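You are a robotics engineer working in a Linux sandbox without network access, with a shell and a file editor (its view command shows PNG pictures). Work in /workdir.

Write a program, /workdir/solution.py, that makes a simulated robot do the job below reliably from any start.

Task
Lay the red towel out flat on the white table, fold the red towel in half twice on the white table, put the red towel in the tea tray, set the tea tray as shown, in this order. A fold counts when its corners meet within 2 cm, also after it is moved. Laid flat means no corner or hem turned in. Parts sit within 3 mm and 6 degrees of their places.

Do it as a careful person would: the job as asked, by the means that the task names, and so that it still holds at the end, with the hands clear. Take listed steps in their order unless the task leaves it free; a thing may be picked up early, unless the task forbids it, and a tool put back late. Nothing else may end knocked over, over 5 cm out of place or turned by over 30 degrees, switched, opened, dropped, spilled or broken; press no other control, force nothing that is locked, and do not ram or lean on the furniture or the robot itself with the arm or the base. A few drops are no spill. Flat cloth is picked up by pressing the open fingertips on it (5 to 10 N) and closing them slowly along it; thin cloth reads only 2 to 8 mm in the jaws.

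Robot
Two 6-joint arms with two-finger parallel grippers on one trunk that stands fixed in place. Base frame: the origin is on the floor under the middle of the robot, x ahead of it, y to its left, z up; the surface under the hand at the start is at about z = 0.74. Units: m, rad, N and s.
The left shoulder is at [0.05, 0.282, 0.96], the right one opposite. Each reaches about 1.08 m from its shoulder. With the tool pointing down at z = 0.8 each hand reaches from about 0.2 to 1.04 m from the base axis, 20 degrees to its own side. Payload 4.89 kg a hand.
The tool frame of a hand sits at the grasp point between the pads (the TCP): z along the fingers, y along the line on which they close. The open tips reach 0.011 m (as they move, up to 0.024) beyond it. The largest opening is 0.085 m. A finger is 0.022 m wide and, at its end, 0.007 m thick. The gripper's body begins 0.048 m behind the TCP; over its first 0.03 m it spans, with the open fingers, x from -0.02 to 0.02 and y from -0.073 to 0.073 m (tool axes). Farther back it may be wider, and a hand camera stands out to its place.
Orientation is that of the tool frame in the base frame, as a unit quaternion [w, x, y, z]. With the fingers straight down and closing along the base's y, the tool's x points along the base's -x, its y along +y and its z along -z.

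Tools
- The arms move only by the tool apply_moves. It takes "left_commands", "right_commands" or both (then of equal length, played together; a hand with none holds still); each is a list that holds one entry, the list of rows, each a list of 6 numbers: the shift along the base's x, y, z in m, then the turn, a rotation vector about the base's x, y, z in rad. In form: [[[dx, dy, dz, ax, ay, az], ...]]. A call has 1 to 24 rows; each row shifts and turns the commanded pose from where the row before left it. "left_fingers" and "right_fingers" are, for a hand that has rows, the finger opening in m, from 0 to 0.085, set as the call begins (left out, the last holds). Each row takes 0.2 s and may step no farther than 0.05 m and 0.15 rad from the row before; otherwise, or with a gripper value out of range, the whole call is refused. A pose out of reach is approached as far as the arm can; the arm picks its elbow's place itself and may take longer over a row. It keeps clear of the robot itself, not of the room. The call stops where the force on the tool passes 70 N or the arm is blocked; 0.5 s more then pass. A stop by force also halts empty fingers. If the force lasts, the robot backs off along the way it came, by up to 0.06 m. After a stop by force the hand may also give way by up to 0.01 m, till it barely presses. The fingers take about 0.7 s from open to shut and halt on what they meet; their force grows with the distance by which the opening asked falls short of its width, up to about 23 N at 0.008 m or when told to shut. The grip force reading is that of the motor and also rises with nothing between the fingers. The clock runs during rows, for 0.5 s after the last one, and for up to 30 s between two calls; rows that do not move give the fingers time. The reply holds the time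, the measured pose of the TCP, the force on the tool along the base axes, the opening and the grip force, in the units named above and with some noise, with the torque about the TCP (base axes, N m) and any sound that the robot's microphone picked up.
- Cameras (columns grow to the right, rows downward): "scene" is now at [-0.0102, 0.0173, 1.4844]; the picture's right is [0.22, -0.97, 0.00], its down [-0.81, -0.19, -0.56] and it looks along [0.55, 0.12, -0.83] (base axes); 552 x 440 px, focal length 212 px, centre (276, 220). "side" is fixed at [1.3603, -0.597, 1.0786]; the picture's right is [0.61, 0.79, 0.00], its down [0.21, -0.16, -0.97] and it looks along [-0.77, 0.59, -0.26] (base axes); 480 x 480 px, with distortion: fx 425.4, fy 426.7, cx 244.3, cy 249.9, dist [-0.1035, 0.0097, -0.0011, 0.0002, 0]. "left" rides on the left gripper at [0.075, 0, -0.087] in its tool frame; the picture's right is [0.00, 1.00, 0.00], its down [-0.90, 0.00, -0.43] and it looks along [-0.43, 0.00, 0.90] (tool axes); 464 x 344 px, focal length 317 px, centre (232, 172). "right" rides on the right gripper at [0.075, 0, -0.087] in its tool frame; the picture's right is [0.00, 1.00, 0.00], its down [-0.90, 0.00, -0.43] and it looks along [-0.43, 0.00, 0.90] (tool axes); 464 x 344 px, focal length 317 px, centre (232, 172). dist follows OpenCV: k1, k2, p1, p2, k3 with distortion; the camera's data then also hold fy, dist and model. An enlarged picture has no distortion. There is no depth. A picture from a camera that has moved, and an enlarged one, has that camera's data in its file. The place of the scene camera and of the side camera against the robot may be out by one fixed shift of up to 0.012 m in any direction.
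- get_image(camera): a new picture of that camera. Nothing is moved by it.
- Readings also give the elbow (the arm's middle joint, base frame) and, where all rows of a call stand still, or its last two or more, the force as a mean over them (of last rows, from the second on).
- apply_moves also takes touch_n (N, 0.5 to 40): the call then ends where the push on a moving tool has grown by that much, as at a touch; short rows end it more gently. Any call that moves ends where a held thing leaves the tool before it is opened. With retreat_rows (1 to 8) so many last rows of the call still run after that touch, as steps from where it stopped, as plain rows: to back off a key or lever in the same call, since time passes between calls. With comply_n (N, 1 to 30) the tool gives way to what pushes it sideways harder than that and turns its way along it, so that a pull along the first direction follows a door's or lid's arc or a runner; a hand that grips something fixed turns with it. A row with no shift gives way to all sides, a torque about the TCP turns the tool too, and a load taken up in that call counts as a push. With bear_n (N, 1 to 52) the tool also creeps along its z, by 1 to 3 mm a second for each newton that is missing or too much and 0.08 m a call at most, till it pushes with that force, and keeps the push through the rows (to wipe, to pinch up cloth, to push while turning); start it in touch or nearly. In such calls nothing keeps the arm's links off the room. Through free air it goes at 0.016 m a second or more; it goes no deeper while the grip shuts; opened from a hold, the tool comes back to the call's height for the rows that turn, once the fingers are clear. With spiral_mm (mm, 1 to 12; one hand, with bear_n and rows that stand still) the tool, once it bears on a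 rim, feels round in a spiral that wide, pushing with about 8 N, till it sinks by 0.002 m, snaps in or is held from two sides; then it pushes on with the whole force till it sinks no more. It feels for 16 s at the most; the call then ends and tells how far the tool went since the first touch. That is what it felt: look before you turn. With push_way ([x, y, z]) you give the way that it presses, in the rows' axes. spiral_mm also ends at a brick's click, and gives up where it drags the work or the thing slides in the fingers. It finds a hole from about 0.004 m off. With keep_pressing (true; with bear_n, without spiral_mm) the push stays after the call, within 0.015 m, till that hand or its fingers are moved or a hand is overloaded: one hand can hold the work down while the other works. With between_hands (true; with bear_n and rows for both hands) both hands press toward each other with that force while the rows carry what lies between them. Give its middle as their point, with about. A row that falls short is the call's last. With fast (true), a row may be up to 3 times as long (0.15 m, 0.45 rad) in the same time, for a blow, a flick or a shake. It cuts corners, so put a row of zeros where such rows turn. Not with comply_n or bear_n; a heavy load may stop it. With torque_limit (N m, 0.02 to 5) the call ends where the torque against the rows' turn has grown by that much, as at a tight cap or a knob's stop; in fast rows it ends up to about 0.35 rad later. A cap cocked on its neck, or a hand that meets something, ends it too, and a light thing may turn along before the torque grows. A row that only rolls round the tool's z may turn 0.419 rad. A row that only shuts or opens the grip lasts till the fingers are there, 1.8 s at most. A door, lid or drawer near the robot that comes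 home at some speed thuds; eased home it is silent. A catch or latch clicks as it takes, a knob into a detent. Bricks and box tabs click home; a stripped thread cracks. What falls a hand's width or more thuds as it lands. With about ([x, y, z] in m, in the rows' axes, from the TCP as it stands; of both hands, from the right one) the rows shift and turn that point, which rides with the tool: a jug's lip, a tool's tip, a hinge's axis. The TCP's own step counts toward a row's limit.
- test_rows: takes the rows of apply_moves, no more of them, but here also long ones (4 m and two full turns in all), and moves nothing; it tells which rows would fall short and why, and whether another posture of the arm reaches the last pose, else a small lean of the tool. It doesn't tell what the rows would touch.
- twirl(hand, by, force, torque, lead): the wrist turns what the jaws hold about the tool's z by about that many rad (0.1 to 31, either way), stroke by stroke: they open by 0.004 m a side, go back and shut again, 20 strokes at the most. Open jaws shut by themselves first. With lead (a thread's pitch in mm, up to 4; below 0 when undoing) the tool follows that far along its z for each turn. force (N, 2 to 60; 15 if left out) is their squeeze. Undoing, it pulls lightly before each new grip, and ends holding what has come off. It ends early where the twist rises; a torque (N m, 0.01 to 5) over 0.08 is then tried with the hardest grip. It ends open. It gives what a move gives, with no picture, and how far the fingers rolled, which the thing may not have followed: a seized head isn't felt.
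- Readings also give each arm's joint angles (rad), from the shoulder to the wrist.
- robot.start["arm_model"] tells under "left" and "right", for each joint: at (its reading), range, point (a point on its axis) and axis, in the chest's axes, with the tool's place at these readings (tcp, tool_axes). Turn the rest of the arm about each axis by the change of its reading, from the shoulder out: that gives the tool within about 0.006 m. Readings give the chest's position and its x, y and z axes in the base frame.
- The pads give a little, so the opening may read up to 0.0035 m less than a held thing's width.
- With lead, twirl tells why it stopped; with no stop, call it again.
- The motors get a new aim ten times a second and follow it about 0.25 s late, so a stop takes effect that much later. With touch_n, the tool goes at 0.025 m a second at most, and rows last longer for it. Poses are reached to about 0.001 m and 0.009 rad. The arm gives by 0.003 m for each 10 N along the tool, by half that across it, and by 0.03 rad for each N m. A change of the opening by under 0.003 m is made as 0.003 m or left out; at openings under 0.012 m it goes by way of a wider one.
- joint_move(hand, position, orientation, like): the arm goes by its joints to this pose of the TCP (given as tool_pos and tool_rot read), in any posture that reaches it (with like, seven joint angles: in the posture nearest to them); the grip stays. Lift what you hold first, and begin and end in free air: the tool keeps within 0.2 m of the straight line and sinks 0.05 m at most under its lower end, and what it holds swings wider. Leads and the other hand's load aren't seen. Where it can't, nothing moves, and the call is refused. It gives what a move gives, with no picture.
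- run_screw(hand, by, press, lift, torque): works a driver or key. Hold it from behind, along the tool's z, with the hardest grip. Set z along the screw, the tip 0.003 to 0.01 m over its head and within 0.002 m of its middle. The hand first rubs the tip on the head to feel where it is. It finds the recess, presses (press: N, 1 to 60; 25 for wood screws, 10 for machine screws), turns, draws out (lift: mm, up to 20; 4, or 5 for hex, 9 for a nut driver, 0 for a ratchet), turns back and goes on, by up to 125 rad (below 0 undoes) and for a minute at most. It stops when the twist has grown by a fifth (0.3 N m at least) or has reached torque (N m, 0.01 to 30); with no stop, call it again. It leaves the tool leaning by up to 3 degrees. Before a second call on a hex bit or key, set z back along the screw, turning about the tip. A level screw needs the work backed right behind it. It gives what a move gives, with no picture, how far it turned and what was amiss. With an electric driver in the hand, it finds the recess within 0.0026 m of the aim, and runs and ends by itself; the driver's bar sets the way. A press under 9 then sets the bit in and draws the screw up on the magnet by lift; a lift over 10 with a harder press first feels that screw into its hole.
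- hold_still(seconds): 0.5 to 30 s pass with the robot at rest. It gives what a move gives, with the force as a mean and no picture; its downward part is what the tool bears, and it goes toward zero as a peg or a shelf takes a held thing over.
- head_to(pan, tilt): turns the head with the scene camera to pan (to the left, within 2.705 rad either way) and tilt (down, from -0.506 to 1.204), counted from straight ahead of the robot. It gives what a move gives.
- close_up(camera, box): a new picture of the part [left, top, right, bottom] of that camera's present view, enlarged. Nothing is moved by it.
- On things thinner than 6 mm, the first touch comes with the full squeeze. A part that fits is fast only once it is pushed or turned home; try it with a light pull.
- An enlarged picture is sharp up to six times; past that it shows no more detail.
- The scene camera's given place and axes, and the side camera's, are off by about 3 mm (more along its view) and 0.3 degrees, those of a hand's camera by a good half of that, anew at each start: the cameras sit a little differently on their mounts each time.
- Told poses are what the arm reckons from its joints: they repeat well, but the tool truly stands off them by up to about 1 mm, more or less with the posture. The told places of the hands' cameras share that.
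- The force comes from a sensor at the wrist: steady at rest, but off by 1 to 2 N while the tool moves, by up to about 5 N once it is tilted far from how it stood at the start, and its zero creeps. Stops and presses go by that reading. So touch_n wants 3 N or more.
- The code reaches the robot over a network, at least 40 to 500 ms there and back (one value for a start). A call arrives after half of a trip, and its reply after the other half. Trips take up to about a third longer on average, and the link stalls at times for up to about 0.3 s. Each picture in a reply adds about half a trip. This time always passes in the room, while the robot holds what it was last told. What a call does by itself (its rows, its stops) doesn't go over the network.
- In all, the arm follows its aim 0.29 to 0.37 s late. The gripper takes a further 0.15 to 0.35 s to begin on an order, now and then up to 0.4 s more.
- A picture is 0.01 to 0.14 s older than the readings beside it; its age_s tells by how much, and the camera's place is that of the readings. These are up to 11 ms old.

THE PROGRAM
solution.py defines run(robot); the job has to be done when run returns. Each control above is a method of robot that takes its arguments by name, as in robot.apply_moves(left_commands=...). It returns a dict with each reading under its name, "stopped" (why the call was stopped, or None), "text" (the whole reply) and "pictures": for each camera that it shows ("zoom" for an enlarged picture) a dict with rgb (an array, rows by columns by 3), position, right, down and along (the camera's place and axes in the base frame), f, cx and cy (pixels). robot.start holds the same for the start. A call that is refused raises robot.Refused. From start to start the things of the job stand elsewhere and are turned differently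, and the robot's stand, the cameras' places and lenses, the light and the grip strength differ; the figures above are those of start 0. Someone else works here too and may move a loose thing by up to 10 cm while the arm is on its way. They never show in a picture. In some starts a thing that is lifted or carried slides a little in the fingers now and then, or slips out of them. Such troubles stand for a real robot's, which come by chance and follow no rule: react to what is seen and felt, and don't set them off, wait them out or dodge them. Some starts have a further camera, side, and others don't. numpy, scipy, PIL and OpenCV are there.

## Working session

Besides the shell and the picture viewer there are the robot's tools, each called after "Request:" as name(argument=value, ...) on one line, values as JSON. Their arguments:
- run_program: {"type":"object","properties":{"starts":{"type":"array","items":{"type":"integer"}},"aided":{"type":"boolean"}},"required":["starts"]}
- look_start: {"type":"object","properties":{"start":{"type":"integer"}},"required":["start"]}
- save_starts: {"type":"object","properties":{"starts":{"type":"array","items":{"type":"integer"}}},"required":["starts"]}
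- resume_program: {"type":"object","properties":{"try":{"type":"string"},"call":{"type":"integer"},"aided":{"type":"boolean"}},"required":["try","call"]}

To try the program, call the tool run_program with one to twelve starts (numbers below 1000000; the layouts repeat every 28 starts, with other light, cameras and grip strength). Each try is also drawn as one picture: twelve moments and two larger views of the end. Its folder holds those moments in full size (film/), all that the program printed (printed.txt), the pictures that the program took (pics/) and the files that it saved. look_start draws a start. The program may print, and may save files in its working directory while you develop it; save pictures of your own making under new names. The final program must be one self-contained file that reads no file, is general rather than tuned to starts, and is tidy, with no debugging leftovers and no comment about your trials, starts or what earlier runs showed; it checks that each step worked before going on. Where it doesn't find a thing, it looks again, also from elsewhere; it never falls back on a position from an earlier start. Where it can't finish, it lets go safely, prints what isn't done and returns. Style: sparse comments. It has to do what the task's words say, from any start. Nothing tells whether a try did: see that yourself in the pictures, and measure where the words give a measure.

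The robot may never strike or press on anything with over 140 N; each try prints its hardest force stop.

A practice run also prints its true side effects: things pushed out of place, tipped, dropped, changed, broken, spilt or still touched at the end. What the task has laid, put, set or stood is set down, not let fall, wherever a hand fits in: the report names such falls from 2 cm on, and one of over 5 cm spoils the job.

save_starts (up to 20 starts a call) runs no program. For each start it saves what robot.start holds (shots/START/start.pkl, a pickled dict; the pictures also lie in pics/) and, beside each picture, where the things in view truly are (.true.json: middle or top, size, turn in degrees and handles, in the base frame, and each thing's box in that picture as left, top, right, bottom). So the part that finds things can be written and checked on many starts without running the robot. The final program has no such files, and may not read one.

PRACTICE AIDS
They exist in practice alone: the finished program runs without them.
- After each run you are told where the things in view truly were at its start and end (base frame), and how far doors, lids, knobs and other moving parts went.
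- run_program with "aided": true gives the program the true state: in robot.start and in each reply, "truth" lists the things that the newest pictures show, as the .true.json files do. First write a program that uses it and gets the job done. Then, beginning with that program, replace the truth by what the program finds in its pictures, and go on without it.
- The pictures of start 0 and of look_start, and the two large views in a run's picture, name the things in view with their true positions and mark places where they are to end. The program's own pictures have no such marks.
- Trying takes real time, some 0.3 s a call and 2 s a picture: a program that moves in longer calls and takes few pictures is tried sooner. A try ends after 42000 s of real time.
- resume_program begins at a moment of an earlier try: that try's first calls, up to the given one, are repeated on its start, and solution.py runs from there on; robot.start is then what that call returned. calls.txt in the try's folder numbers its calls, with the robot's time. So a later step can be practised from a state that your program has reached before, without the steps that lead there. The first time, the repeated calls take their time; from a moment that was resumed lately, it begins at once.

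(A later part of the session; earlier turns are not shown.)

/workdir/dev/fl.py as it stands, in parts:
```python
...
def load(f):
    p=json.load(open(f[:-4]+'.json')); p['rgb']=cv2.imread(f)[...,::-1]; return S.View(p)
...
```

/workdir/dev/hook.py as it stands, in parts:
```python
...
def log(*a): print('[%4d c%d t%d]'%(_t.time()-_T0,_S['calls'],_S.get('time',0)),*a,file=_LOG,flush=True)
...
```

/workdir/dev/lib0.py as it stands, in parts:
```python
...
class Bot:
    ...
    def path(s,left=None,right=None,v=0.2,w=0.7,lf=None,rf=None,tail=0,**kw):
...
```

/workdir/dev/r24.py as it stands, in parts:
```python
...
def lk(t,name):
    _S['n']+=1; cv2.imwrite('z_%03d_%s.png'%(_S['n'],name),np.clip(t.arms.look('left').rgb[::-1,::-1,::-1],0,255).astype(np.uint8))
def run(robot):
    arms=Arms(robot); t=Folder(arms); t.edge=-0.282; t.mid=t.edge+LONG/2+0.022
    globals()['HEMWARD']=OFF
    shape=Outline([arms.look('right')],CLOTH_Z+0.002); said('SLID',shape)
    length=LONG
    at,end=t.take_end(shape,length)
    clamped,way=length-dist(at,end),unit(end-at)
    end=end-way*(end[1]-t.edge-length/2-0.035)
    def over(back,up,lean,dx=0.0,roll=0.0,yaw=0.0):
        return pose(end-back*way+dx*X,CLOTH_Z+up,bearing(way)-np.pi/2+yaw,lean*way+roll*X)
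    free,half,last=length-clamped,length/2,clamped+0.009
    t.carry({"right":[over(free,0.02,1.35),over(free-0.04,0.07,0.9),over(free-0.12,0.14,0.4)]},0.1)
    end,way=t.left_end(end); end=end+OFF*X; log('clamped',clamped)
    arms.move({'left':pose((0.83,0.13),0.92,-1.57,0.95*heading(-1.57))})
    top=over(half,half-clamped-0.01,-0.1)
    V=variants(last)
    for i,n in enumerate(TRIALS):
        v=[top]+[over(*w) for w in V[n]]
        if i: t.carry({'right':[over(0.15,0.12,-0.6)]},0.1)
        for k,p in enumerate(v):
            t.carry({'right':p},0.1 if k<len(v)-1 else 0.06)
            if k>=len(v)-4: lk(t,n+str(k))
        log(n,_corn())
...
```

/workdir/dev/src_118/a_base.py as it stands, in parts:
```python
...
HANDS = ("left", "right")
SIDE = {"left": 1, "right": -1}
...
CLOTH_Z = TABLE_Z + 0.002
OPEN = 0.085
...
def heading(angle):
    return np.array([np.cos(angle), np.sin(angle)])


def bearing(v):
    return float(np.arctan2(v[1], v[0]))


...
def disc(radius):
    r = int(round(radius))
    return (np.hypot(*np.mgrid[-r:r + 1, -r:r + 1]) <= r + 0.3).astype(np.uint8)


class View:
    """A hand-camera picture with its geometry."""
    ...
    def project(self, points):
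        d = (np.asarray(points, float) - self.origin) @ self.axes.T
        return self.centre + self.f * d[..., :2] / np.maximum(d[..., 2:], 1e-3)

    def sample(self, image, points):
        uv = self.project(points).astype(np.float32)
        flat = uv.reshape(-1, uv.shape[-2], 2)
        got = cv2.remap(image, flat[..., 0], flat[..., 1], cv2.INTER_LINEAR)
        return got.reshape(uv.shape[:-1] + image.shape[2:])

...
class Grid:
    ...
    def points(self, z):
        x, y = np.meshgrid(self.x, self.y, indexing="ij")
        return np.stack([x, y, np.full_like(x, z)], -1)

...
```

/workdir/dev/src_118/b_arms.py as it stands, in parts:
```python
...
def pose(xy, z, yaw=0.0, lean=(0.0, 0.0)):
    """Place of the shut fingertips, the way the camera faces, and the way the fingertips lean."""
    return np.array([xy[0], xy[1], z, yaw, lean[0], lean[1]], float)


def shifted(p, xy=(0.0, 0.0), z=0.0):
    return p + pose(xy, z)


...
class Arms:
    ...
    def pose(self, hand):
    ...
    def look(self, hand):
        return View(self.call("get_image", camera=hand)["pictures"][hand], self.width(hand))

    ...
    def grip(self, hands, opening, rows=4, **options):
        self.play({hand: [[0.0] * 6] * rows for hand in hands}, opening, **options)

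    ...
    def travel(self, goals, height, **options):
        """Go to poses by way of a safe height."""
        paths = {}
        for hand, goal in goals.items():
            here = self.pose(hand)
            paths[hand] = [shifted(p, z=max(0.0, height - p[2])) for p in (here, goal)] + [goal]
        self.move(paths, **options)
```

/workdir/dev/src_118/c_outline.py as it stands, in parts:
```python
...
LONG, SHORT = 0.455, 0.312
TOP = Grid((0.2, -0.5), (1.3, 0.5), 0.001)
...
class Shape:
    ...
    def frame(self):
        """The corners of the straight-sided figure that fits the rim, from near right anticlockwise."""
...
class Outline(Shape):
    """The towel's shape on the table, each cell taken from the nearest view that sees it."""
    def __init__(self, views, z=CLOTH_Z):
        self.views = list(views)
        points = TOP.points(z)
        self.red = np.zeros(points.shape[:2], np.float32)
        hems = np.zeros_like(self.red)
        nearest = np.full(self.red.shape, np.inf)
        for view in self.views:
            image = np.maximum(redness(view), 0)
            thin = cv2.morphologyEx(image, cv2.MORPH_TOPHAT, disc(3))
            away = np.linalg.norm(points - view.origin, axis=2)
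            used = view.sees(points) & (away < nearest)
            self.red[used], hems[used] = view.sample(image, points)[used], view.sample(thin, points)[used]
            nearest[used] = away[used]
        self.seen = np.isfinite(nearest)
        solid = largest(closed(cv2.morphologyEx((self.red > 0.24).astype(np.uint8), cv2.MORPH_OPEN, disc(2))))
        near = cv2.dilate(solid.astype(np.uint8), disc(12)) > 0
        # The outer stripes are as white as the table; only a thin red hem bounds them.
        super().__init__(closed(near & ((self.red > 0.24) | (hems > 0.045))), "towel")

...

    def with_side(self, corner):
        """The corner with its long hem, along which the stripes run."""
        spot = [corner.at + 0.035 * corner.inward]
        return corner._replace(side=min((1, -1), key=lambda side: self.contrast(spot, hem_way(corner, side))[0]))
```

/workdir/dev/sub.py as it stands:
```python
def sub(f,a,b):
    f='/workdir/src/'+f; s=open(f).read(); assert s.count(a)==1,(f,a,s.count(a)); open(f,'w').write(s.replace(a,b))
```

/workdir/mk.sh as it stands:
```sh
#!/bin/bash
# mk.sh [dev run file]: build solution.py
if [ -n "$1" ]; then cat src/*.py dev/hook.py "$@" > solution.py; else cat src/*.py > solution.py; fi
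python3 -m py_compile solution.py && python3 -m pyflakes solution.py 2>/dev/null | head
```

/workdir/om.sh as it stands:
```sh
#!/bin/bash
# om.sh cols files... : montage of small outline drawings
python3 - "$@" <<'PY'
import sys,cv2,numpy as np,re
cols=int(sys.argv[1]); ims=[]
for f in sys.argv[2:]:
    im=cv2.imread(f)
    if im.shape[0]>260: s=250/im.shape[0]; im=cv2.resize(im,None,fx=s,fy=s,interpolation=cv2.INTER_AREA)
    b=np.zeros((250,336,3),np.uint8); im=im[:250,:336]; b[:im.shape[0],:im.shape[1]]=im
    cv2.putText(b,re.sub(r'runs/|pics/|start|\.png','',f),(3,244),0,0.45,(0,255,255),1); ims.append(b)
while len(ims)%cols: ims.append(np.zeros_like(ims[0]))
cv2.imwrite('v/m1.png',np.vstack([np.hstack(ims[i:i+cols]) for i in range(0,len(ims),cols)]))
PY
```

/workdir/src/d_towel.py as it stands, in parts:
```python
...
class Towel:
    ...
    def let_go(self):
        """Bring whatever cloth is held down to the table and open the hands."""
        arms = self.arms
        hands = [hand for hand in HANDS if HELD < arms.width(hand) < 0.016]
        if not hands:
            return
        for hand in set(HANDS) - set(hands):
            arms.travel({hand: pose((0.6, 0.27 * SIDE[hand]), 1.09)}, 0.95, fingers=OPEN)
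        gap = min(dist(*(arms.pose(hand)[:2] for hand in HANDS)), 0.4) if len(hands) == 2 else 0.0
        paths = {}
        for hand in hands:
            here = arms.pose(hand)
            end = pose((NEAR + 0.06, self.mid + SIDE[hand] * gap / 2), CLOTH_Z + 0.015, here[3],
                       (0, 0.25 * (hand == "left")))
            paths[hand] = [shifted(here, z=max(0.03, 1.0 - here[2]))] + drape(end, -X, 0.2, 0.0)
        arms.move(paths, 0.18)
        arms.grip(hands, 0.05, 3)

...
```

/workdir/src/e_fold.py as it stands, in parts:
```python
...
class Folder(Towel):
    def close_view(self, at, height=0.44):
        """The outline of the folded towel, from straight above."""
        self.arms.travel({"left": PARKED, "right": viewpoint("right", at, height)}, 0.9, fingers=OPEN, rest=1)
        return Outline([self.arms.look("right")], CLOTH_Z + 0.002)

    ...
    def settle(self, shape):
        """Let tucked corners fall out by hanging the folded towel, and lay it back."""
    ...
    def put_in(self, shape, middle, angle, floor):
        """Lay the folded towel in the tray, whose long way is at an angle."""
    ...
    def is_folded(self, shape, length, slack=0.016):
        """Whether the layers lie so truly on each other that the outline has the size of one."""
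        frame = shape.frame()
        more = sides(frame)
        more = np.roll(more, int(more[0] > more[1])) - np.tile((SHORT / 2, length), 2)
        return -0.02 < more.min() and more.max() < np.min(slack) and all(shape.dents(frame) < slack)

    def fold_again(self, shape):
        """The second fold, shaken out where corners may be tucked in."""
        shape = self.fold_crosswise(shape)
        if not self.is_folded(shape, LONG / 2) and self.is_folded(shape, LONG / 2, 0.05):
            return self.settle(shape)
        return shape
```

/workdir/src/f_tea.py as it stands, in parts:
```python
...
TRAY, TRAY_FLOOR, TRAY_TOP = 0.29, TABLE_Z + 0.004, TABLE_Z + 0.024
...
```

Request:
resume_program(try="113_start242", call=118, aided=true)

```text
start 242: the program crashed; ended at 354 s after 23 calls; force stops 0; side effects: tt towel is still touched; picture: runs/122_start242/film.png
truly, at the start (base frame, m): red towel middle [0.93, -0.049, 0.768], its own corners [[0.955, -0.044, 0.741], [1.036, -0.049, 0.741], [0.87, -0.022, 0.755], [0.772, -0.105, 0.743]], 17% lying open; white table top [0.87, 0.085, 0.74], turned 0.0 degrees; tea tray top [0.395, -0.138, 0.744], turned 0.0 degrees; glass holder middle [0.252, 0.124, 0.755], turned 74.0 degrees; gold-rimmed tea glass middle [0.269, 0.2, 0.78], turned 6.0 degrees; glass holder middle [0.35, 0.123, 0.755], turned 100.0 degrees; gold-rimmed tea glass middle [0.444, 0.203, 0.78], turned -96.0 degrees; glass holder middle [0.429, 0.112, 0.755], turned -79.0 degrees; gold-rimmed tea glass middle [0.518, 0.192, 0.78], turned 86.0 degrees; sugar shaker middle [0.518, 0.107, 0.772], turned 83.0 degrees; tea tray middle [0.395, -0.095, 0.752], turned 0.0 degrees; tea tray leaflet middle [0.44, 0.344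, 0.873], turned 0.0 degrees; upholstery button middle [0.52, 0.5, 0.806], turned 90.0 degrees; fixings tray middle [0.66, 0.57, 0.82], turned 90.0 degrees; upholstery button middle [0.52, 0.59, 0.806], turned 90.0 degrees
truly, at the end (base frame, m): red towel middle [0.821, -0.138, 0.748], its own corners [[0.891, -0.029, 0.741], [0.895, -0.028, 0.742], [0.889, -0.042, 0.801], [0.887, -0.04, 0.805]], 26% lying open; white table top [0.87, 0.085, 0.74], turned 0.0 degrees; tea tray top [0.395, -0.138, 0.744], turned 0.0 degrees; glass holder middle [0.252, 0.124, 0.755], turned 74.0 degrees; gold-rimmed tea glass middle [0.269, 0.2, 0.78], turned 6.0 degrees; glass holder middle [0.35, 0.123, 0.755], turned 100.0 degrees; gold-rimmed tea glass middle [0.444, 0.203, 0.78], turned -96.0 degrees; glass holder middle [0.429, 0.112, 0.755], turned -79.0 degrees; gold-rimmed tea glass middle [0.518, 0.192, 0.78], turned 86.0 degrees; sugar shaker middle [0.518, 0.107, 0.772], turned 83.0 degrees; tea tray leaflet middle [0.44, 0.344, 0.873], turned 0.0 degrees
truly, parts that move: button press lever turns from 0 (shut) to 80 (open) degrees: -0 at the start, -0 to -0 on the way, -0 at the end
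Traceback (most recent call last):
  File "solution.py", line 1736, in run
    t.carry({'right':p},0.1 if k<len(v)-1 else 0.06)
    ~~~~~~~^^^^^^^^^^^^^^^^^^^^^^^^^^^^^^^^^^^^^^^^^
  File "solution.py", line 566, in carry
    self.arms.move(paths, speed, **options)
    ~~~~~~~~~~~~~~^^^^^^^^^^^^^^^^^^^^^^^^^
  File "solution.py", line 248, in move
    raise Trouble(f"the {hand} hand fell short")
<run_path>.Trouble: the right hand fell short
```

```bash
cd /workdir && cat runs/122*/log.txt | cut -c1-200; ./om.sh 4 runs/122*/z_*.png
```

```text
[ 882 c1 t304] SLID at [0.738, -0.294] sides [153.0, 449.0, 150.0, 454.0] dents [0.0, 5.0, 10.0, 1.0] top 0.751 D 455 456 4 3 455 456 (885,155,1) (889,156,2) (889,-300,-2) (887,-300,-5)
[ 953 c14 t338] clamped 0.018006579831884417
```

View /workdir/v/m1.png

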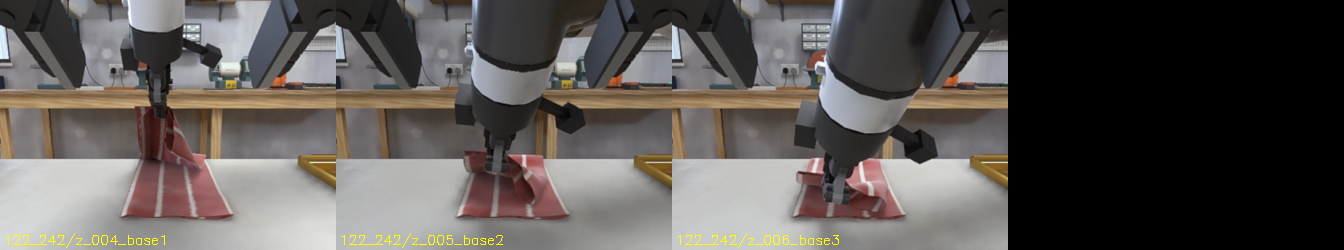

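```bash
cd /workdir && python3 dev/cl2.py "
for P in (pose((0.86,0.21),0.9,-1.65,0.95*heading(-1.65)),pose((0.85,0.22),0.88,-1.7,1.0*heading(-1.7))): print(clear('left',P,-0.281),in_reach('left',P))"
sed -i "s/pose((0.83,0.13),0.92,-1.57,0.95\*heading(-1.57))/pose((0.86,0.21),0.9,-1.65,0.95*heading(-1.65))/" dev/r24.py
python3 - <<'E'
s=open('/workdir/dev/r24.py').read()
s=s.replace("np.clip(t.arms.look('left').rgb[::-1,::-1,::-1],0,255).astype(np.uint8))","crop(t.arms.look('left')))")
s+='''
def crop(v):
    u=v.project(np.array([[0.81,-0.06,0.79]]))[0]
    im=cv2.getRectSubPix(np.clip(v.rgb,0,255).astype(np.uint8),(168,125),(float(u[0]),float(u[1])))
    return cv2.resize(im[::-1,::-1,::-1],(336,250),interpolation=cv2.INTER_CUBIC)
TRIALS=['side','base','steep','low']
'''
open('/workdir/dev/r24.py','w').write(s)
E
./mk.sh dev/r24.py
```

```text
('ok', (75, 'w2'), (172, 'grip'), (108, 'cam'), [-0.2, 0.9, 0.0, 1.0, 1.6, 0.7, -2.0]) True
('ok', (73, 'w2'), (157, 'grip'), (81, 'cam'), [-0.2, 1.0, 0.0, 1.0, 1.5, 0.6, -2.1]) True
```

Request:
resume_program(try="113_start242", call=118, aided=true)

```text
start 242: the program ran to its end; ended at 401 s after 54 calls; force stops 0; side effects: tt towel is still touched; picture: runs/123_start242/film.png
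truly, at the start (base frame, m): red towel middle [0.93, -0.049, 0.768], its own corners [[0.955, -0.044, 0.741], [1.036, -0.049, 0.741], [0.87, -0.022, 0.755], [0.772, -0.105, 0.743]], 17% lying open; white table top [0.87, 0.085, 0.74], turned 0.0 degrees; tea tray top [0.395, -0.138, 0.744], turned 0.0 degrees; glass holder middle [0.252, 0.124, 0.755], turned 74.0 degrees; gold-rimmed tea glass middle [0.269, 0.2, 0.78], turned 6.0 degrees; glass holder middle [0.35, 0.123, 0.755], turned 100.0 degrees; gold-rimmed tea glass middle [0.444, 0.203, 0.78], turned -96.0 degrees; glass holder middle [0.429, 0.112, 0.755], turned -79.0 degrees; gold-rimmed tea glass middle [0.518, 0.192, 0.78], turned 86.0 degrees; sugar shaker middle [0.518, 0.107, 0.772], turned 83.0 degrees; tea tray middle [0.395, -0.095, 0.752], turned 0.0 degrees; tea tray leaflet middle [0.44, 0.344, 0.873], turned 0.0 degrees; upholstery button middle [0.52, 0.5, 0.806], turned 90.0 degrees; fixings tray middle [0.66, 0.57, 0.82], turned 90.0 degrees; upholstery button middle [0.52, 0.59, 0.806], turned 90.0 degrees
truly, at the end (base frame, m): red towel middle [0.826, -0.138, 0.746], its own corners [[0.899, -0.03, 0.741], [0.903, -0.028, 0.742], [0.893, -0.034, 0.772], [0.89, -0.036, 0.778]], 26% lying open; white table top [0.87, 0.085, 0.74], turned 0.0 degrees; tea tray top [0.395, -0.138, 0.744], turned 0.0 degrees; glass holder middle [0.252, 0.124, 0.755], turned 74.0 degrees; gold-rimmed tea glass middle [0.269, 0.2, 0.78], turned 6.0 degrees; glass holder middle [0.35, 0.123, 0.755], turned 100.0 degrees; gold-rimmed tea glass middle [0.444, 0.203, 0.78], turned -96.0 degrees; glass holder middle [0.429, 0.112, 0.755], turned -79.0 degrees; gold-rimmed tea glass middle [0.518, 0.192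, 0.78], turned 86.0 degrees; sugar shaker middle [0.518, 0.107, 0.772], turned 83.0 degrees; fixings tray middle [0.66, 0.57, 0.82], turned 90.0 degrees; tea tray leaflet middle [0.44, 0.344, 0.873], turned 0.0 degrees; upholstery button middle [0.52, 0.5, 0.806], turned 90.0 degrees
truly, parts that move: button press lever turns from 0 (shut) to 80 (open) degrees: -0 at the start, -0 to -0 on the way, -0 at the end; button press ram slides from 0 (shut) to 42 (open) mm: 0 at the start, 0 to 0 on the way, 0 at the end
```

```bash
cd /workdir && cat runs/123*/log.txt | cut -c1-200; ./om.sh 4 runs/123*/z_*.png
```

```text
[   0 c1 t304] SLID at [0.737, -0.294] sides [152.0, 449.0, 149.0, 454.0] dents [0.0, 4.0, 10.0, 1.0] top 0.751 D 455 456 4 3 455 456 (885,155,1) (889,156,2) (889,-300,-2) (887,-300,-5)
[  63 c14 t337] clamped 0.01824851046592174
[ 124 c24 t353] side top 0.78 D 40 53 5 50 48 40
[ 190 c34 t369] base top 0.779 D 39 29 5 11 28 39
[ 250 c44 t385] steep top 0.778 D 38 32 5 7 31 39
[ 314 c54 t399] low top 0.778 D 38 32 4 7 31 39
```

View /workdir/v/m1.png

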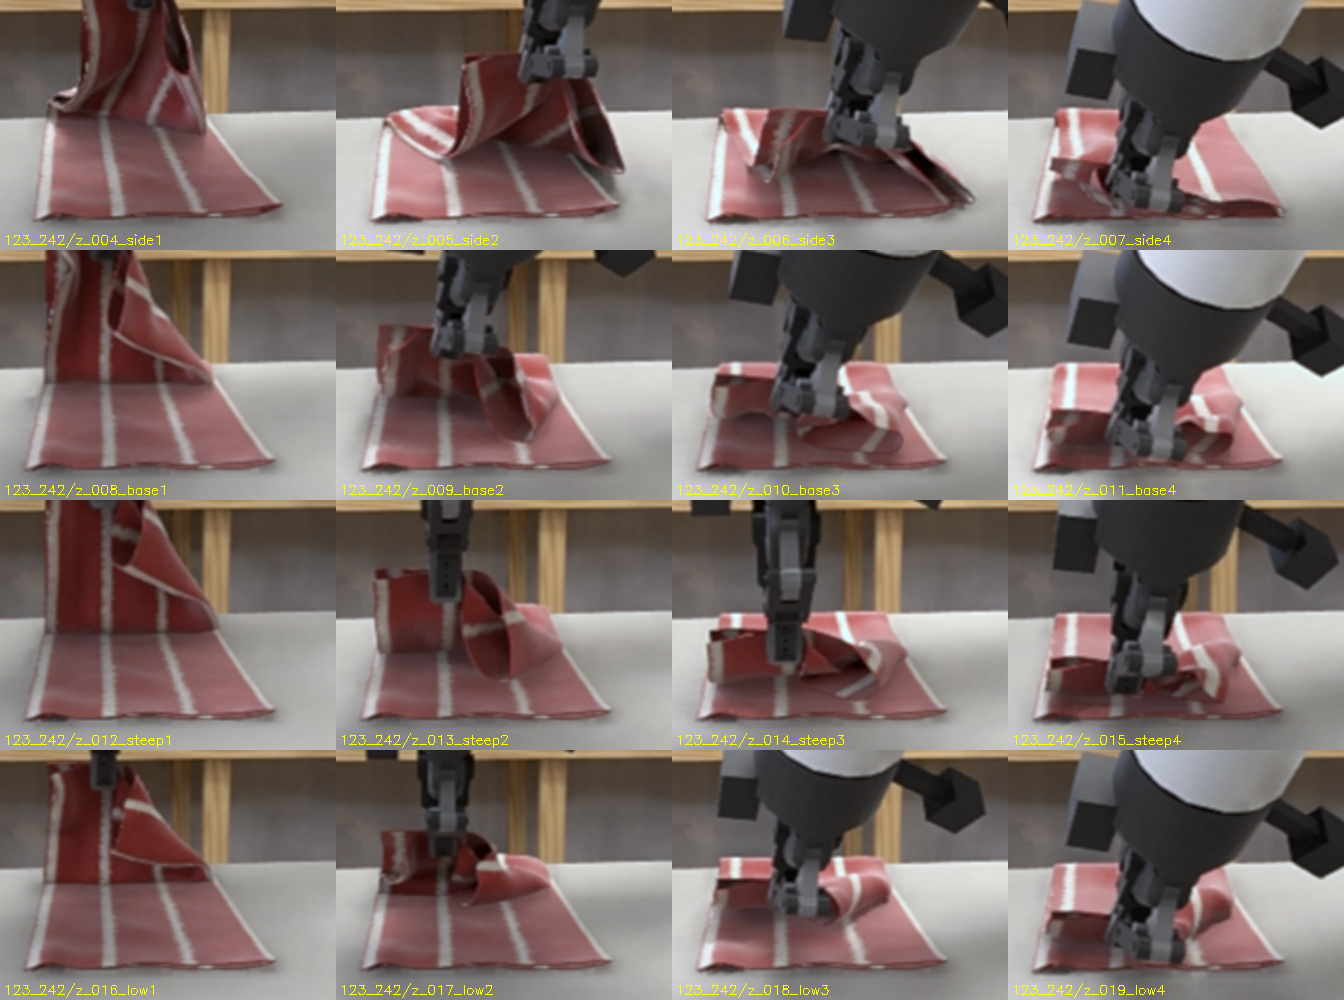

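```bash
cd /workdir && cat > dev/tk.py <<'E'
import sys; sys.path.insert(0,'dev'); from ld import *
g=src(); globals().update(g); ims=[]
def slanted(shape):
    view=shape.views[-1]; fr=shape.frame()
    light=np.log(view.sample(view.rgb,TOP.points(CLOTH_Z+0.002))[...,0]+10)
    gx,gy=(ndimage.gaussian_filter(light,1.5,order=o) for o in ((1,0),(0,1)))
    e=((gx+1j*gy)*np.exp(-1j*bearing(fr[1]-fr[0])))**2
    plain=cv2.erode((shape.mask&(shape.red>0.75*np.median(shape.red[shape.mask]))).astype(np.uint8),disc(5))
    s=abs(cv2.blur(e.imag*plain,(25,25)))
    return s,light
for pat in sys.argv[1:]:
  for d in sorted(glob.glob('runs/'+pat)):
    fs=sorted(glob.glob(d+'/pics/*_right.png')); P=[json.load(open(f[:-4]+'.json'))['position'] for f in fs]
    hi=[i for i,p in enumerate(P) if abs(p[2]-1.18)<0.012 and i]
    out=[]
    for i in hi:
        try: o=Outline([View(pic(fs[i]))],0.744)
        except Trouble: continue
        if not 0.2<o.area/LONG/SHORT<0.32: continue
        s,l=slanted(o); out.append('%s:%.1f'%(fs[i][-13:-10],1000*np.sqrt(s.max())))
    print(d[5:],*out)
E
python3 dev/tk.py '113*' '119*'
```

```text
113_start238 170:5.9 187:5.7 194:5.6 207:5.0
113_start239 143:5.0 159:4.4 167:4.3 180:5.1
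113_start240 165:5.7 181:6.8 189:6.0 201:4.4
113_start241 166:10.7 182:10.6 190:11.0 203:4.4
113_start242 165:9.4 181:9.1 189:9.5 200:4.4
113_start243 142:4.3 159:4.3 166:4.6 179:4.4
113_start244 343:6.2 358:6.2 366:4.9 378:5.0
113_start245 260:10.9 276:9.6 284:8.2 296:4.8
113_start246 184:11.7 200:8.5 208:10.3 220:5.3
113_start247 141:5.8 158:5.7 166:5.9 178:5.1
113_start248 177:9.8 193:10.5 201:11.8 213:4.5
113_start249 152:5.3 169:5.0 176:5.4 189:5.5
119_start250 145:4.5 162:4.4 170:3.7 182:4.3
119_start251 142:5.8 159:5.3 167:5.2 179:4.6
119_start252 214:4.7 230:4.8 238:4.4 250:5.1
119_start253 174:4.0 190:4.5 198:4.5 211:4.8
119_start254 145:4.1 161:3.7 169:3.9 182:4.3
119_start255 505:4.0 520:4.1 527:3.8 539:4.2
119_start256 230:5.0 246:4.8 253:5.2 265:4.5
119_start257 198:17.0 214:15.5 221:17.1 234:16.4
119_start258 218:7.1 234:7.6 242:7.1 254:6.4
119_start259
```

```bash
cd /workdir && cat > dev/tk2.py <<'E'
import sys; sys.path.insert(0,'dev'); from ld import *
import pickle,os
g=src(); globals().update(g); ims=[]
def slanted(shape):
    view=shape.views[-1]; fr=shape.frame()
    light=np.log(view.sample(view.rgb,TOP.points(CLOTH_Z+0.002))[...,0]+10)
    gx,gy=(ndimage.gaussian_filter(light,1.2,order=o) for o in ((1,0),(0,1)))
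    plain=cv2.erode((shape.mask&(shape.red>0.75*np.median(shape.red[shape.mask]))).astype(np.uint8),disc(5))
    best=0
    off=np.moveaxis(np.mgrid[-25:26,-25:26],0,-1)
    for a in np.r_[0.26:1.32:0.13,-1.3:-0.25:0.13]:
        n=heading(bearing(fr[1]-fr[0])+a)
        line=np.maximum(1-abs(off@n),0)*disc(25)
        s=abs(cv2.filter2D(plain*(gx*n[0]+gy*n[1]),-1,line/line.sum())); best=np.maximum(best,s)
    return best,light
for pat in sys.argv[1:]:
  for d in sorted(glob.glob('runs/'+pat)):
    fs=sorted(glob.glob(d+'/pics/*_right.png')); P=[json.load(open(f[:-4]+'.json'))['position'] for f in fs]
    hi=[i for i,p in enumerate(P) if abs(p[2]-1.18)<0.012 and i]
    out=[]
    for i in hi:
        try: o=Outline([View(pic(fs[i]))],0.744)
        except Trouble: continue
        if not 0.2<o.area/LONG/SHORT<0.32: continue
        s,l=slanted(o); out.append('%s:%.1f'%(fs[i][-13:-10],1000*(s.max())))
    print(d[5:],*out)
E
python3 dev/tk2.py '113*' '119*'
```

```text
113_start238 170:18.0 187:16.9 194:15.6 207:8.6
113_start239 143:9.2 159:12.9 167:9.6 180:9.7
113_start240 165:14.8 181:12.6 189:13.1 201:6.2
113_start241 166:24.3 182:20.5 190:21.3 203:7.9
113_start242 165:23.7 181:22.7 189:20.5 200:7.9
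113_start243 142:11.3 159:8.2 166:8.2 179:9.1
113_start244 343:12.2 358:11.5 366:11.8 378:9.1
113_start245 260:18.3 276:15.9 284:14.5 296:7.2
113_start246 184:16.0 200:13.4 208:12.1 220:10.1
113_start247 141:15.0 158:15.3 166:12.9 178:8.2
113_start248 177:16.4 193:24.0 201:16.8 213:8.1
113_start249 152:12.6 169:12.0 176:11.8 189:10.0
119_start250 145:7.2 162:7.9 170:9.6 182:7.8
119_start251 142:15.0 159:14.8 167:15.2 179:8.3
119_start252 214:10.2 230:10.1 238:8.2 250:9.3
119_start253 174:9.9 190:8.5 198:9.6 211:9.2
119_start254 145:6.6 161:8.1 169:7.8 182:7.1
119_start255 505:10.3 520:9.9 527:11.2 539:7.2
119_start256 230:13.2 246:13.1 253:13.9 265:8.7
119_start257 198:32.2 214:32.7 221:32.5 234:36.4
119_start258 218:14.5 234:13.5 242:14.5 254:12.9
119_start259
```

```bash
cd /workdir && cat > dev/tk.py <<'E'
import sys; sys.path.insert(0,'dev'); from ld import *
g=src(); globals().update(g); ims=[]
def slanted(shape,sg=1.5,er=5,bl=25):
    view=shape.views[-1]; fr=shape.frame()
    light=np.log(view.sample(view.rgb,TOP.points(CLOTH_Z+0.002))[...,0]+10)
    gx,gy=(ndimage.gaussian_filter(light,sg,order=o) for o in ((1,0),(0,1)))
    e=((gx+1j*gy)*np.exp(-1j*bearing(fr[1]-fr[0])))**2
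    plain=cv2.erode((shape.mask&(shape.red>0.75*np.median(shape.red[shape.mask]))).astype(np.uint8),disc(er))
    s=abs(cv2.blur(e.imag*plain,(bl,bl)))
    return 1000*np.sqrt(s),light
for pat in sys.argv[1:]:
  for d in sorted(glob.glob('runs/'+pat)):
    fs=sorted(glob.glob(d+'/pics/*_right.png')); P=[json.load(open(f[:-4]+'.json'))['position'] for f in fs]
    hi=[i for i,p in enumerate(P) if abs(p[2]-1.18)<0.012 and i]
    for i in hi:
        try: o=Outline([View(pic(fs[i]))],0.744)
        except Trouble: continue
        if not 0.2<o.area/LONG/SHORT<0.32: continue
        print(d[5:],*['%5.1f'%slanted(o,*a)[0].max() for a in ((1.5,5,25),(2.5,7,25),(2.5,7,41),(2,6,41),(3.5,9,41))])
        s,l=slanted(o,2.5,7,41); c=((o.middle-TOP.low)*1000).astype(int); sl=np.s_[c[0]-90:c[0]+90,c[1]-125:c[1]+125]
        l=l[sl]; l=np.clip(128+500*(l-np.median(l)),0,255).astype(np.uint8); im=np.dstack([l,l,l])
        cv2.circle(im,tuple(int(a) for a in np.unravel_index(s[sl].argmax(),l.shape)[::-1]),12,(0,0,255),1)
        im=np.ascontiguousarray(im[::-1,::-1]); cv2.putText(im,d[-3:]+' %.1f'%s.max(),(90,50),0,0.5,(0,255,255),1); ims.append(im)
        break
while len(ims)%6: ims.append(np.zeros_like(ims[0]))
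cv2.imwrite('v/m1.png',np.vstack([np.hstack(ims[i:i+6]) for i in range(0,len(ims),6)]))
E
python3 dev/tk.py '113*' '119*'
```

```text
113_start238   5.9   5.4   4.0   4.2   3.6
113_start239   5.0   4.3   3.3   3.4   3.0
113_start240   5.7   5.4   4.1   4.2   3.7
113_start241  10.7   8.2   5.5   6.7   3.6
113_start242   9.4   7.3   5.3   6.3   3.8
113_start243   4.3   3.6   2.5   2.7   2.1
113_start244   6.2   5.1   3.6   4.0   3.1
113_start245  10.9   7.0   4.3   5.3   3.0
113_start246  11.7   6.0   3.7   5.8   2.9
113_start247   5.8   5.0   3.3   3.6   3.0
113_start248   9.8   8.8   6.3   6.9   5.2
113_start249   5.3   5.0   3.6   3.7   3.3
119_start250   4.5   3.9   2.4   2.6   2.1
119_start251   5.8   5.3   3.9   4.0   3.6
119_start252   4.7   3.9   2.9   3.0   2.6
119_start253   4.0   3.6   2.8   3.0   2.4
119_start254   4.1   3.0   2.1   2.4   1.8
119_start255   4.0   3.5   2.6   2.7   2.2
119_start256   5.0   4.4   3.1   3.2   2.8
119_start257  17.0  15.6  11.0  11.7   9.5
119_start258   7.1   6.4   4.4   4.8   3.9
```

View /workdir/v/m1.png

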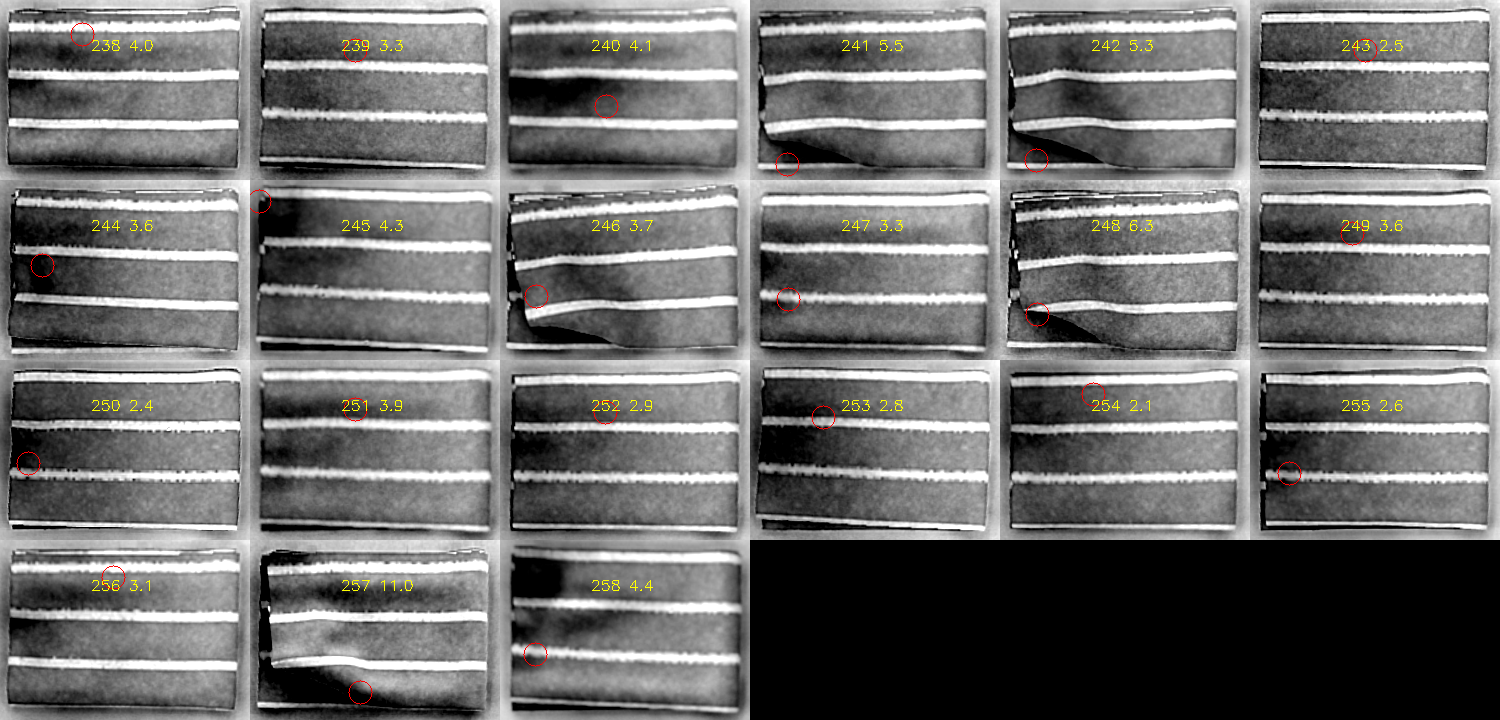

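```bash
cd /workdir && cat > dev/tk3.py <<'E'
import sys; sys.path.insert(0,'dev'); from ld import *
g=src(); globals().update(g)
def waviness(self):
    inner = cv2.erode(self.mask.astype(np.uint8), disc(8)) > 0
    labels, count = ndimage.label(inner & (self.red < 0.55 * np.median(self.red[inner])))
    worst=[]
    for k in range(1, count + 1):
        x, y = np.nonzero(labels == k)
        if np.ptp(y) > 150:
            off = np.bincount(y - y.min(), x - np.polyval(np.polyfit(y, x, 1), y)) / np.bincount(y - y.min())
            worst.append(np.ptp(ndimage.uniform_filter1d(off, 15)))
    return worst
for pat in sys.argv[1:]:
  for d in sorted(glob.glob('runs/'+pat)):
    fs=sorted(glob.glob(d+'/pics/*_right.png')); P=[json.load(open(f[:-4]+'.json'))['position'] for f in fs]
    hi=[i for i,p in enumerate(P) if abs(p[2]-1.18)<0.012 and i]
    out=[]
    for i in hi:
        try: o=Outline([View(pic(fs[i]))],0.744)
        except Trouble: continue
        if not 0.2<o.area/LONG/SHORT<0.32: continue
        out.append(np.round(waviness(o),1))
    print(d[5:],*out)
E
python3 dev/tk3.py '113*' '119*'
```

```text
113_start238 [1.6 2.6 3.2] [1.2 3.  3.1] [1.6 2.7 3. ] []
113_start239 [1.5 1.3 3.3] [1.3 1.8 2.8] [1.2 1.9 2.6] []
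113_start240 [2.9 3.7 3.3] [2.8 2.7 4.1] [1.6 2.5 4.3] []
113_start241 [5.6 5.5 3.8] [6.  5.4 3.8] [6.1 5.8 3.9] []
113_start242 [5.4 7.1 2.5] [5.8 7.1 2.4] [4.6 6.8 2.5] []
113_start243 [2.6 1.7 1.3] [2.7 1.8 0.9] [2.6 1.3 1.4] []
113_start244 [1.2 2.4 4.9] [1.3 2.3 4.1] [0.9 2.  2.8] []
113_start245 [0.7 2.6 3.  2.2] [0.6 1.9 2.4 2.5] [0.8 2.4 2.3 1.5] []
113_start246 [6.7 3.5 3.3] [6.5 3.3 3.7] [5.7 3.3 3.5] []
113_start247 [3.1 1.2 1.9] [2.9 1.2 2.2] [1.9 1.4 1.7] []
113_start248 [4.5 4.7 2.8] [5.6 4.5 3.7] [4.9 4.7 2.8] []
113_start249 [2.3 1.8 2.1] [2.6 1.8 2.2] [2.1 1.2 1.6] []
119_start250 [2.5 2.  1.6] [2.5 1.9 1.8] [2.4 2.  1.6] []
119_start251 [2.9 2.3 1.8] [2.5 2.  2. ] [1.1 2.2 1.4] []
119_start252 [1.8 1.5 2.4] [1.5 1.3 1.7] [0.7 1.5 1.7] []
119_start253 [1.3 3.2 1.6 2. ] [1.3 2.6 2.2 1.8] [0.9 2.  1.7 1.3] []
119_start254 [2.3 1.6 2.4] [2.9 1.5 2.7] [2.2 1.1 1.8] []
119_start255 [1.9 1.9 2.2] [1.9 1.8 2.9] [1.5 1.8 2. ] []
119_start256 [1.8 1.8 3. ] [1.9 2.4 2.9] [1.6 2.6 3.1] []
119_start257 [6.  3.4 3.5] [5.9 3.2 3.5] [5.5 3.4 3. ] []
119_start258 [1.9 1.9 1.6] [2.6 2.6 1.4] [2.2 2.8 1.2] []
119_start259
```

```bash
cd /workdir && diff -r src dev/src_118 | head -30; cat dev/r20.py
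```

```text
diff -r src/d_towel.py dev/src_118/d_towel.py
267c267
<         for inward in (0.3, 0.65, 0.15):
---
>         for inward in (0.3, -0.2, 0.7):
diff -r src/e_fold.py dev/src_118/e_fold.py
52,53c52
<         lifted = {hand: shifted(p, z=top - CLOTH_Z) for hand, p in spots.items()}
<         carry([lifted, bar(path[0][:2], top, tilt=0.3)], rest=4)
---
>         carry([{hand: shifted(p, z=top - CLOTH_Z) for hand, p in spots.items()}, bar(path[0][:2], top, tilt=0.3)], rest=4)
diff -r src/f_tea.py dev/src_118/f_tea.py
164,165c164
< JOBS = ([Job(HOLDER, k, RING) for k in range(3)] + [Job(GLASS, k, HOLDER) for k in range(3)]
<         + [Job(SHAKER, 3, WIDE_RING)])
---
> JOBS = [Job(HOLDER, k, RING) for k in range(3)] + [Job(GLASS, k, HOLDER) for k in range(3)] + [Job(SHAKER, 3, WIDE_RING)]
P=dict(aside=0.0,drag=0.07,tilt=0.7,open=0.022,out=(0.05,0.055),low=0.014)
def L(t,label,o,axes):
    t.arms.call('get_image',camera='scene'); w=_towel(); c=np.array(w['own_corners'])[o]*1000
    d=c-c.mean(0); D=np.linalg.norm(c[:,None]-c[None],axis=2).max()
    print('%-8s'%label,' | '.join(' '.join('%3d'%round(x) for x in d@a) for a in np.array(axes)),'| D %d'%D,'at',c.mean(0).round(),'w',t.arms.width('right'))
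def run(robot):
    arms=Arms(robot); t=Folder(arms); t.edge=EDGE; t.mid=t.edge+LONG/2+0.022
    print(P)
    shape=t.close_view(np.array([0.81,EDGE+0.14]))
    L(t,'F2',ORD,[(1,0,0),(0,1,0),(0,0,1)])
    x=t.take_end(shape,LONG/2,P['aside'])[0][0]
    L(t,'taken',ORD,[(1,0,0),(0,1,0),(0,0,1)])
    t.carry({"right": [pose((x, t.edge + out), TABLE_Z + up, 0.0, (0, lean)) for out, up, lean in
                              ((0.0, 0.03, 1.3), (0.03, 0.1, 1.0), (0.09, 0.17, 0.5), (0.14, 0.26, 0.0))]}, 0.12)
    L(t,'hung',ORD,[(1,0,0),(0,0,-1),(0,1,0)])
    floor=TRAY_FLOOR+0.002; middle=np.array([0.403,EDGE+0.143]); angle=0.0
    length, way = LONG / 2 - JUT, heading(angle)
    top = floor + length + 0.05
    path = drape(pose(middle + (LONG / 4 - JUT) * way+P['aside']*Y, floor + P['low'], angle + np.pi / 2), way, length, P['drag'])
    t.carry({"right": shifted(path[0], z=top - path[0][2])}, 0.15, rest=4)
    L(t,'over',ORD,[(0,1,0),(0,0,-1),(-1,0,0)])
    ps=[p + pose((0, 0), 0, lean=-tilt * way) for p, tilt in zip(path, np.linspace(0.0, P['tilt'], len(path)))]
    A=[(0,1,0),(-1,0,0),(0,0,1)]
    t.carry({"right": ps[:5]}, 0.1); L(t,'half',ORD,A)
    t.carry({"right": ps[5:]}, 0.1); L(t,'down',ORD,A)
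    arms.grip(["right"], P['open'], 3); L(t,'open',ORD,A)
    arms.shift(["right"], P['out'][0] * way, P['out'][1], speed=0.08); L(t,'out',ORD,A)
    t.close_view(middle)
```

```bash
cd /workdir && python3 - <<'E'
import sys; sys.path.insert(0,'dev')
from sub import sub
sub('d_towel.py','''        if not hands:
            return
        for hand in set(HANDS) - set(hands):
            arms.travel({hand: pose((0.6, 0.27 * SIDE[hand]), 1.09)}, 0.95, fingers=OPEN)
''','''        if not hands:
            return
        hands = [hand for hand in hands if all(arms.pose(hand)[2] > arms.pose(other)[2] - 0.1 for other in hands)]
        for hand in set(HANDS) - set(hands):
            arms.grip([hand], OPEN, 3)
            arms.travel({hand: pose((0.6, 0.27 * SIDE[hand]), 1.09)}, 0.95)
''')
sub('d_towel.py','''[shifted(here, z=max(0.03, 1.0 - here[2]))]''','''[shifted(here, z=max(0.0, 1.0 - here[2]))]''')
sub('c_outline.py','''    def with_side(self, corner):''','''    def is_smooth(self):
        """Whether no edge or ridge runs aslant between the stripes."""
        view, frame = self.views[-1], self.frame()
        light = np.log(view.sample(view.rgb, TOP.points(self.z))[..., 0] + 10)
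        gx, gy = (ndimage.gaussian_filter(light, 1.5, order=order) for order in ((1, 0), (0, 1)))
        slant = (((gx + 1j * gy) * np.exp(-1j * bearing(frame[1] - frame[0]))) ** 2).imag
        plain = self.mask & (self.red > 0.75 * np.median(self.red[self.mask]))
        return abs(cv2.blur(slant * cv2.erode(plain.astype(np.uint8), disc(5)), (25, 25))).max() < 0.007 ** 2

    def with_side(self, corner):''')
sub('c_outline.py','''        self.views = list(views)
''','''        self.views, self.z = list(views), z
''')
sub('e_fold.py','''        if not self.is_folded(shape, LONG / 2) and self.is_folded(shape, LONG / 2, 0.05):
            return self.settle(shape)
        return shape''','''        neat = self.is_folded(shape, LONG / 2) and shape.is_smooth()
        return self.settle(shape) if not neat and self.is_folded(shape, LONG / 2, 0.05) else shape''')
E
cat > dev/r25.py <<'E'
def run(robot):
    arms=Arms(robot); t=Folder(arms); t.edge=EDGE; t.mid=t.edge+LONG/2+0.022
    shape=Outline([arms.look('right')],CLOTH_Z+0.002)
    _d=dist
    f=Folder.take_end
    Folder.take_end=lambda self,s,l: f(self,s,LONG if l>0.3 else l)
    shape=t.fold_again(shape); log('smooth',shape.is_smooth())
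    bay=np.array([0.403,EDGE+0.143])
    t.put_in(shape,bay,0.0,TRAY_FLOOR+0.002); log('smooth',t.close_view(bay).is_smooth())
EDGE=-0.282
E
./mk.sh dev/r11.py dev/r25.py
```

```text
(no output)
```

Request:
resume_program(try="113_start242", call=118, aided=true)

```text
start 242: the program ran to its end; ended at 453 s after 57 calls; force stops 0; side effects: none; picture: runs/124_start242/film.png
truly, at the start (base frame, m): red towel middle [0.93, -0.049, 0.768], its own corners [[0.955, -0.044, 0.741], [1.036, -0.049, 0.741], [0.87, -0.022, 0.755], [0.772, -0.105, 0.743]], 17% lying open; white table top [0.87, 0.085, 0.74], turned 0.0 degrees; tea tray top [0.395, -0.138, 0.744], turned 0.0 degrees; glass holder middle [0.252, 0.124, 0.755], turned 74.0 degrees; gold-rimmed tea glass middle [0.269, 0.2, 0.78], turned 6.0 degrees; glass holder middle [0.35, 0.123, 0.755], turned 100.0 degrees; gold-rimmed tea glass middle [0.444, 0.203, 0.78], turned -96.0 degrees; glass holder middle [0.429, 0.112, 0.755], turned -79.0 degrees; gold-rimmed tea glass middle [0.518, 0.192, 0.78], turned 86.0 degrees; sugar shaker middle [0.518, 0.107, 0.772], turned 83.0 degrees; tea tray middle [0.395, -0.095, 0.752], turned 0.0 degrees; tea tray leaflet middle [0.44, 0.344, 0.873], turned 0.0 degrees; upholstery button middle [0.52, 0.5, 0.806], turned 90.0 degrees; fixings tray middle [0.66, 0.57, 0.82], turned 90.0 degrees; upholstery button middle [0.52, 0.59, 0.806], turned 90.0 degrees
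truly, at the end (base frame, m): red towel middle [0.407, -0.136, 0.748], its own corners [[0.315, -0.053, 0.745], [0.302, -0.057, 0.745], [0.297, -0.058, 0.746], [0.296, -0.063, 0.748]], 26% lying open; white table top [0.87, 0.085, 0.74], turned 0.0 degrees; tea tray top [0.395, -0.138, 0.744], turned 0.0 degrees; glass holder middle [0.252, 0.124, 0.755], turned 74.0 degrees; gold-rimmed tea glass middle [0.269, 0.2, 0.78], turned 6.0 degrees; glass holder middle [0.35, 0.123, 0.755], turned 100.0 degrees; gold-rimmed tea glass middle [0.444, 0.203, 0.78], turned -96.0 degrees; glass holder middle [0.429, 0.112, 0.755], turned -79.0 degrees; gold-rimmed tea glass middle [0.518, 0.192, 0.78], turned 86.0 degrees; sugar shaker middle [0.518, 0.107, 0.772], turned 83.0 degrees; tea tray leaflet middle [0.44, 0.344, 0.873], turned 0.0 degrees; tea tray middle [0.395, -0.095, 0.752], turned 0.0 degrees; button press lever middle [0.375, 0.582, 1.125], turned to -0.0 degrees (shut 0.0, open 80.0); upholstery button middle [0.52, 0.5, 0.806], turned 90.0 degrees; button press ram middle [0.36, 0.55, 0.896], slid to 0.0 (shut 0.0, open 0.042); fixings tray middle [0.66, 0.57, 0.82], turned 90.0 degrees
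truly, parts that move: button press lever turns from 0 (shut) to 80 (open) degrees: -0 at the start, -0 to -0 on the way, -0 at the end; button press ram slides from 0 (shut) to 42 (open) mm: 0 at the start, 0 to 0 on the way, 0 at the end
```

```bash
cd /workdir && cat runs/124*/log.txt | cut -c1-220; ./om.sh 4 runs/124*/o_*.png
```

```text
[ 139 c21 t355] FOLD2 at [0.74, -0.248] sides [156.0, 231.0, 152.0, 222.0] dents [1.0, 1.0, 2.0, 2.0] top 0.766 D 7 6 5 1 8 5 (891,-30,1) (896,-29,3) (895,-23,4) (894,-24,5)
[ 271 c39 t402] SETTLED at [0.74, -0.294] sides [154.0, 232.0, 153.0, 228.0] dents [0.0, 1.0, 2.0, 4.0] top 0.76 D 14 3 12 3 15 3 (909,-90,1) (906,-78,1) (906,-75,2) (904,-77,4)
[ 271 c39 t402] smooth True
[ 418 c57 t451] IN at [0.289, -0.21] sides [229.0, 150.0, 229.0, 160.0] dents [2.0, 1.0, 3.0, 10.0] top 0.763 D 21 5 13 5 18 9 (315,-53,5) (302,-57,5) (297,-58,6) (296,-63,8)
[ 418 c57 t451] smooth True
```

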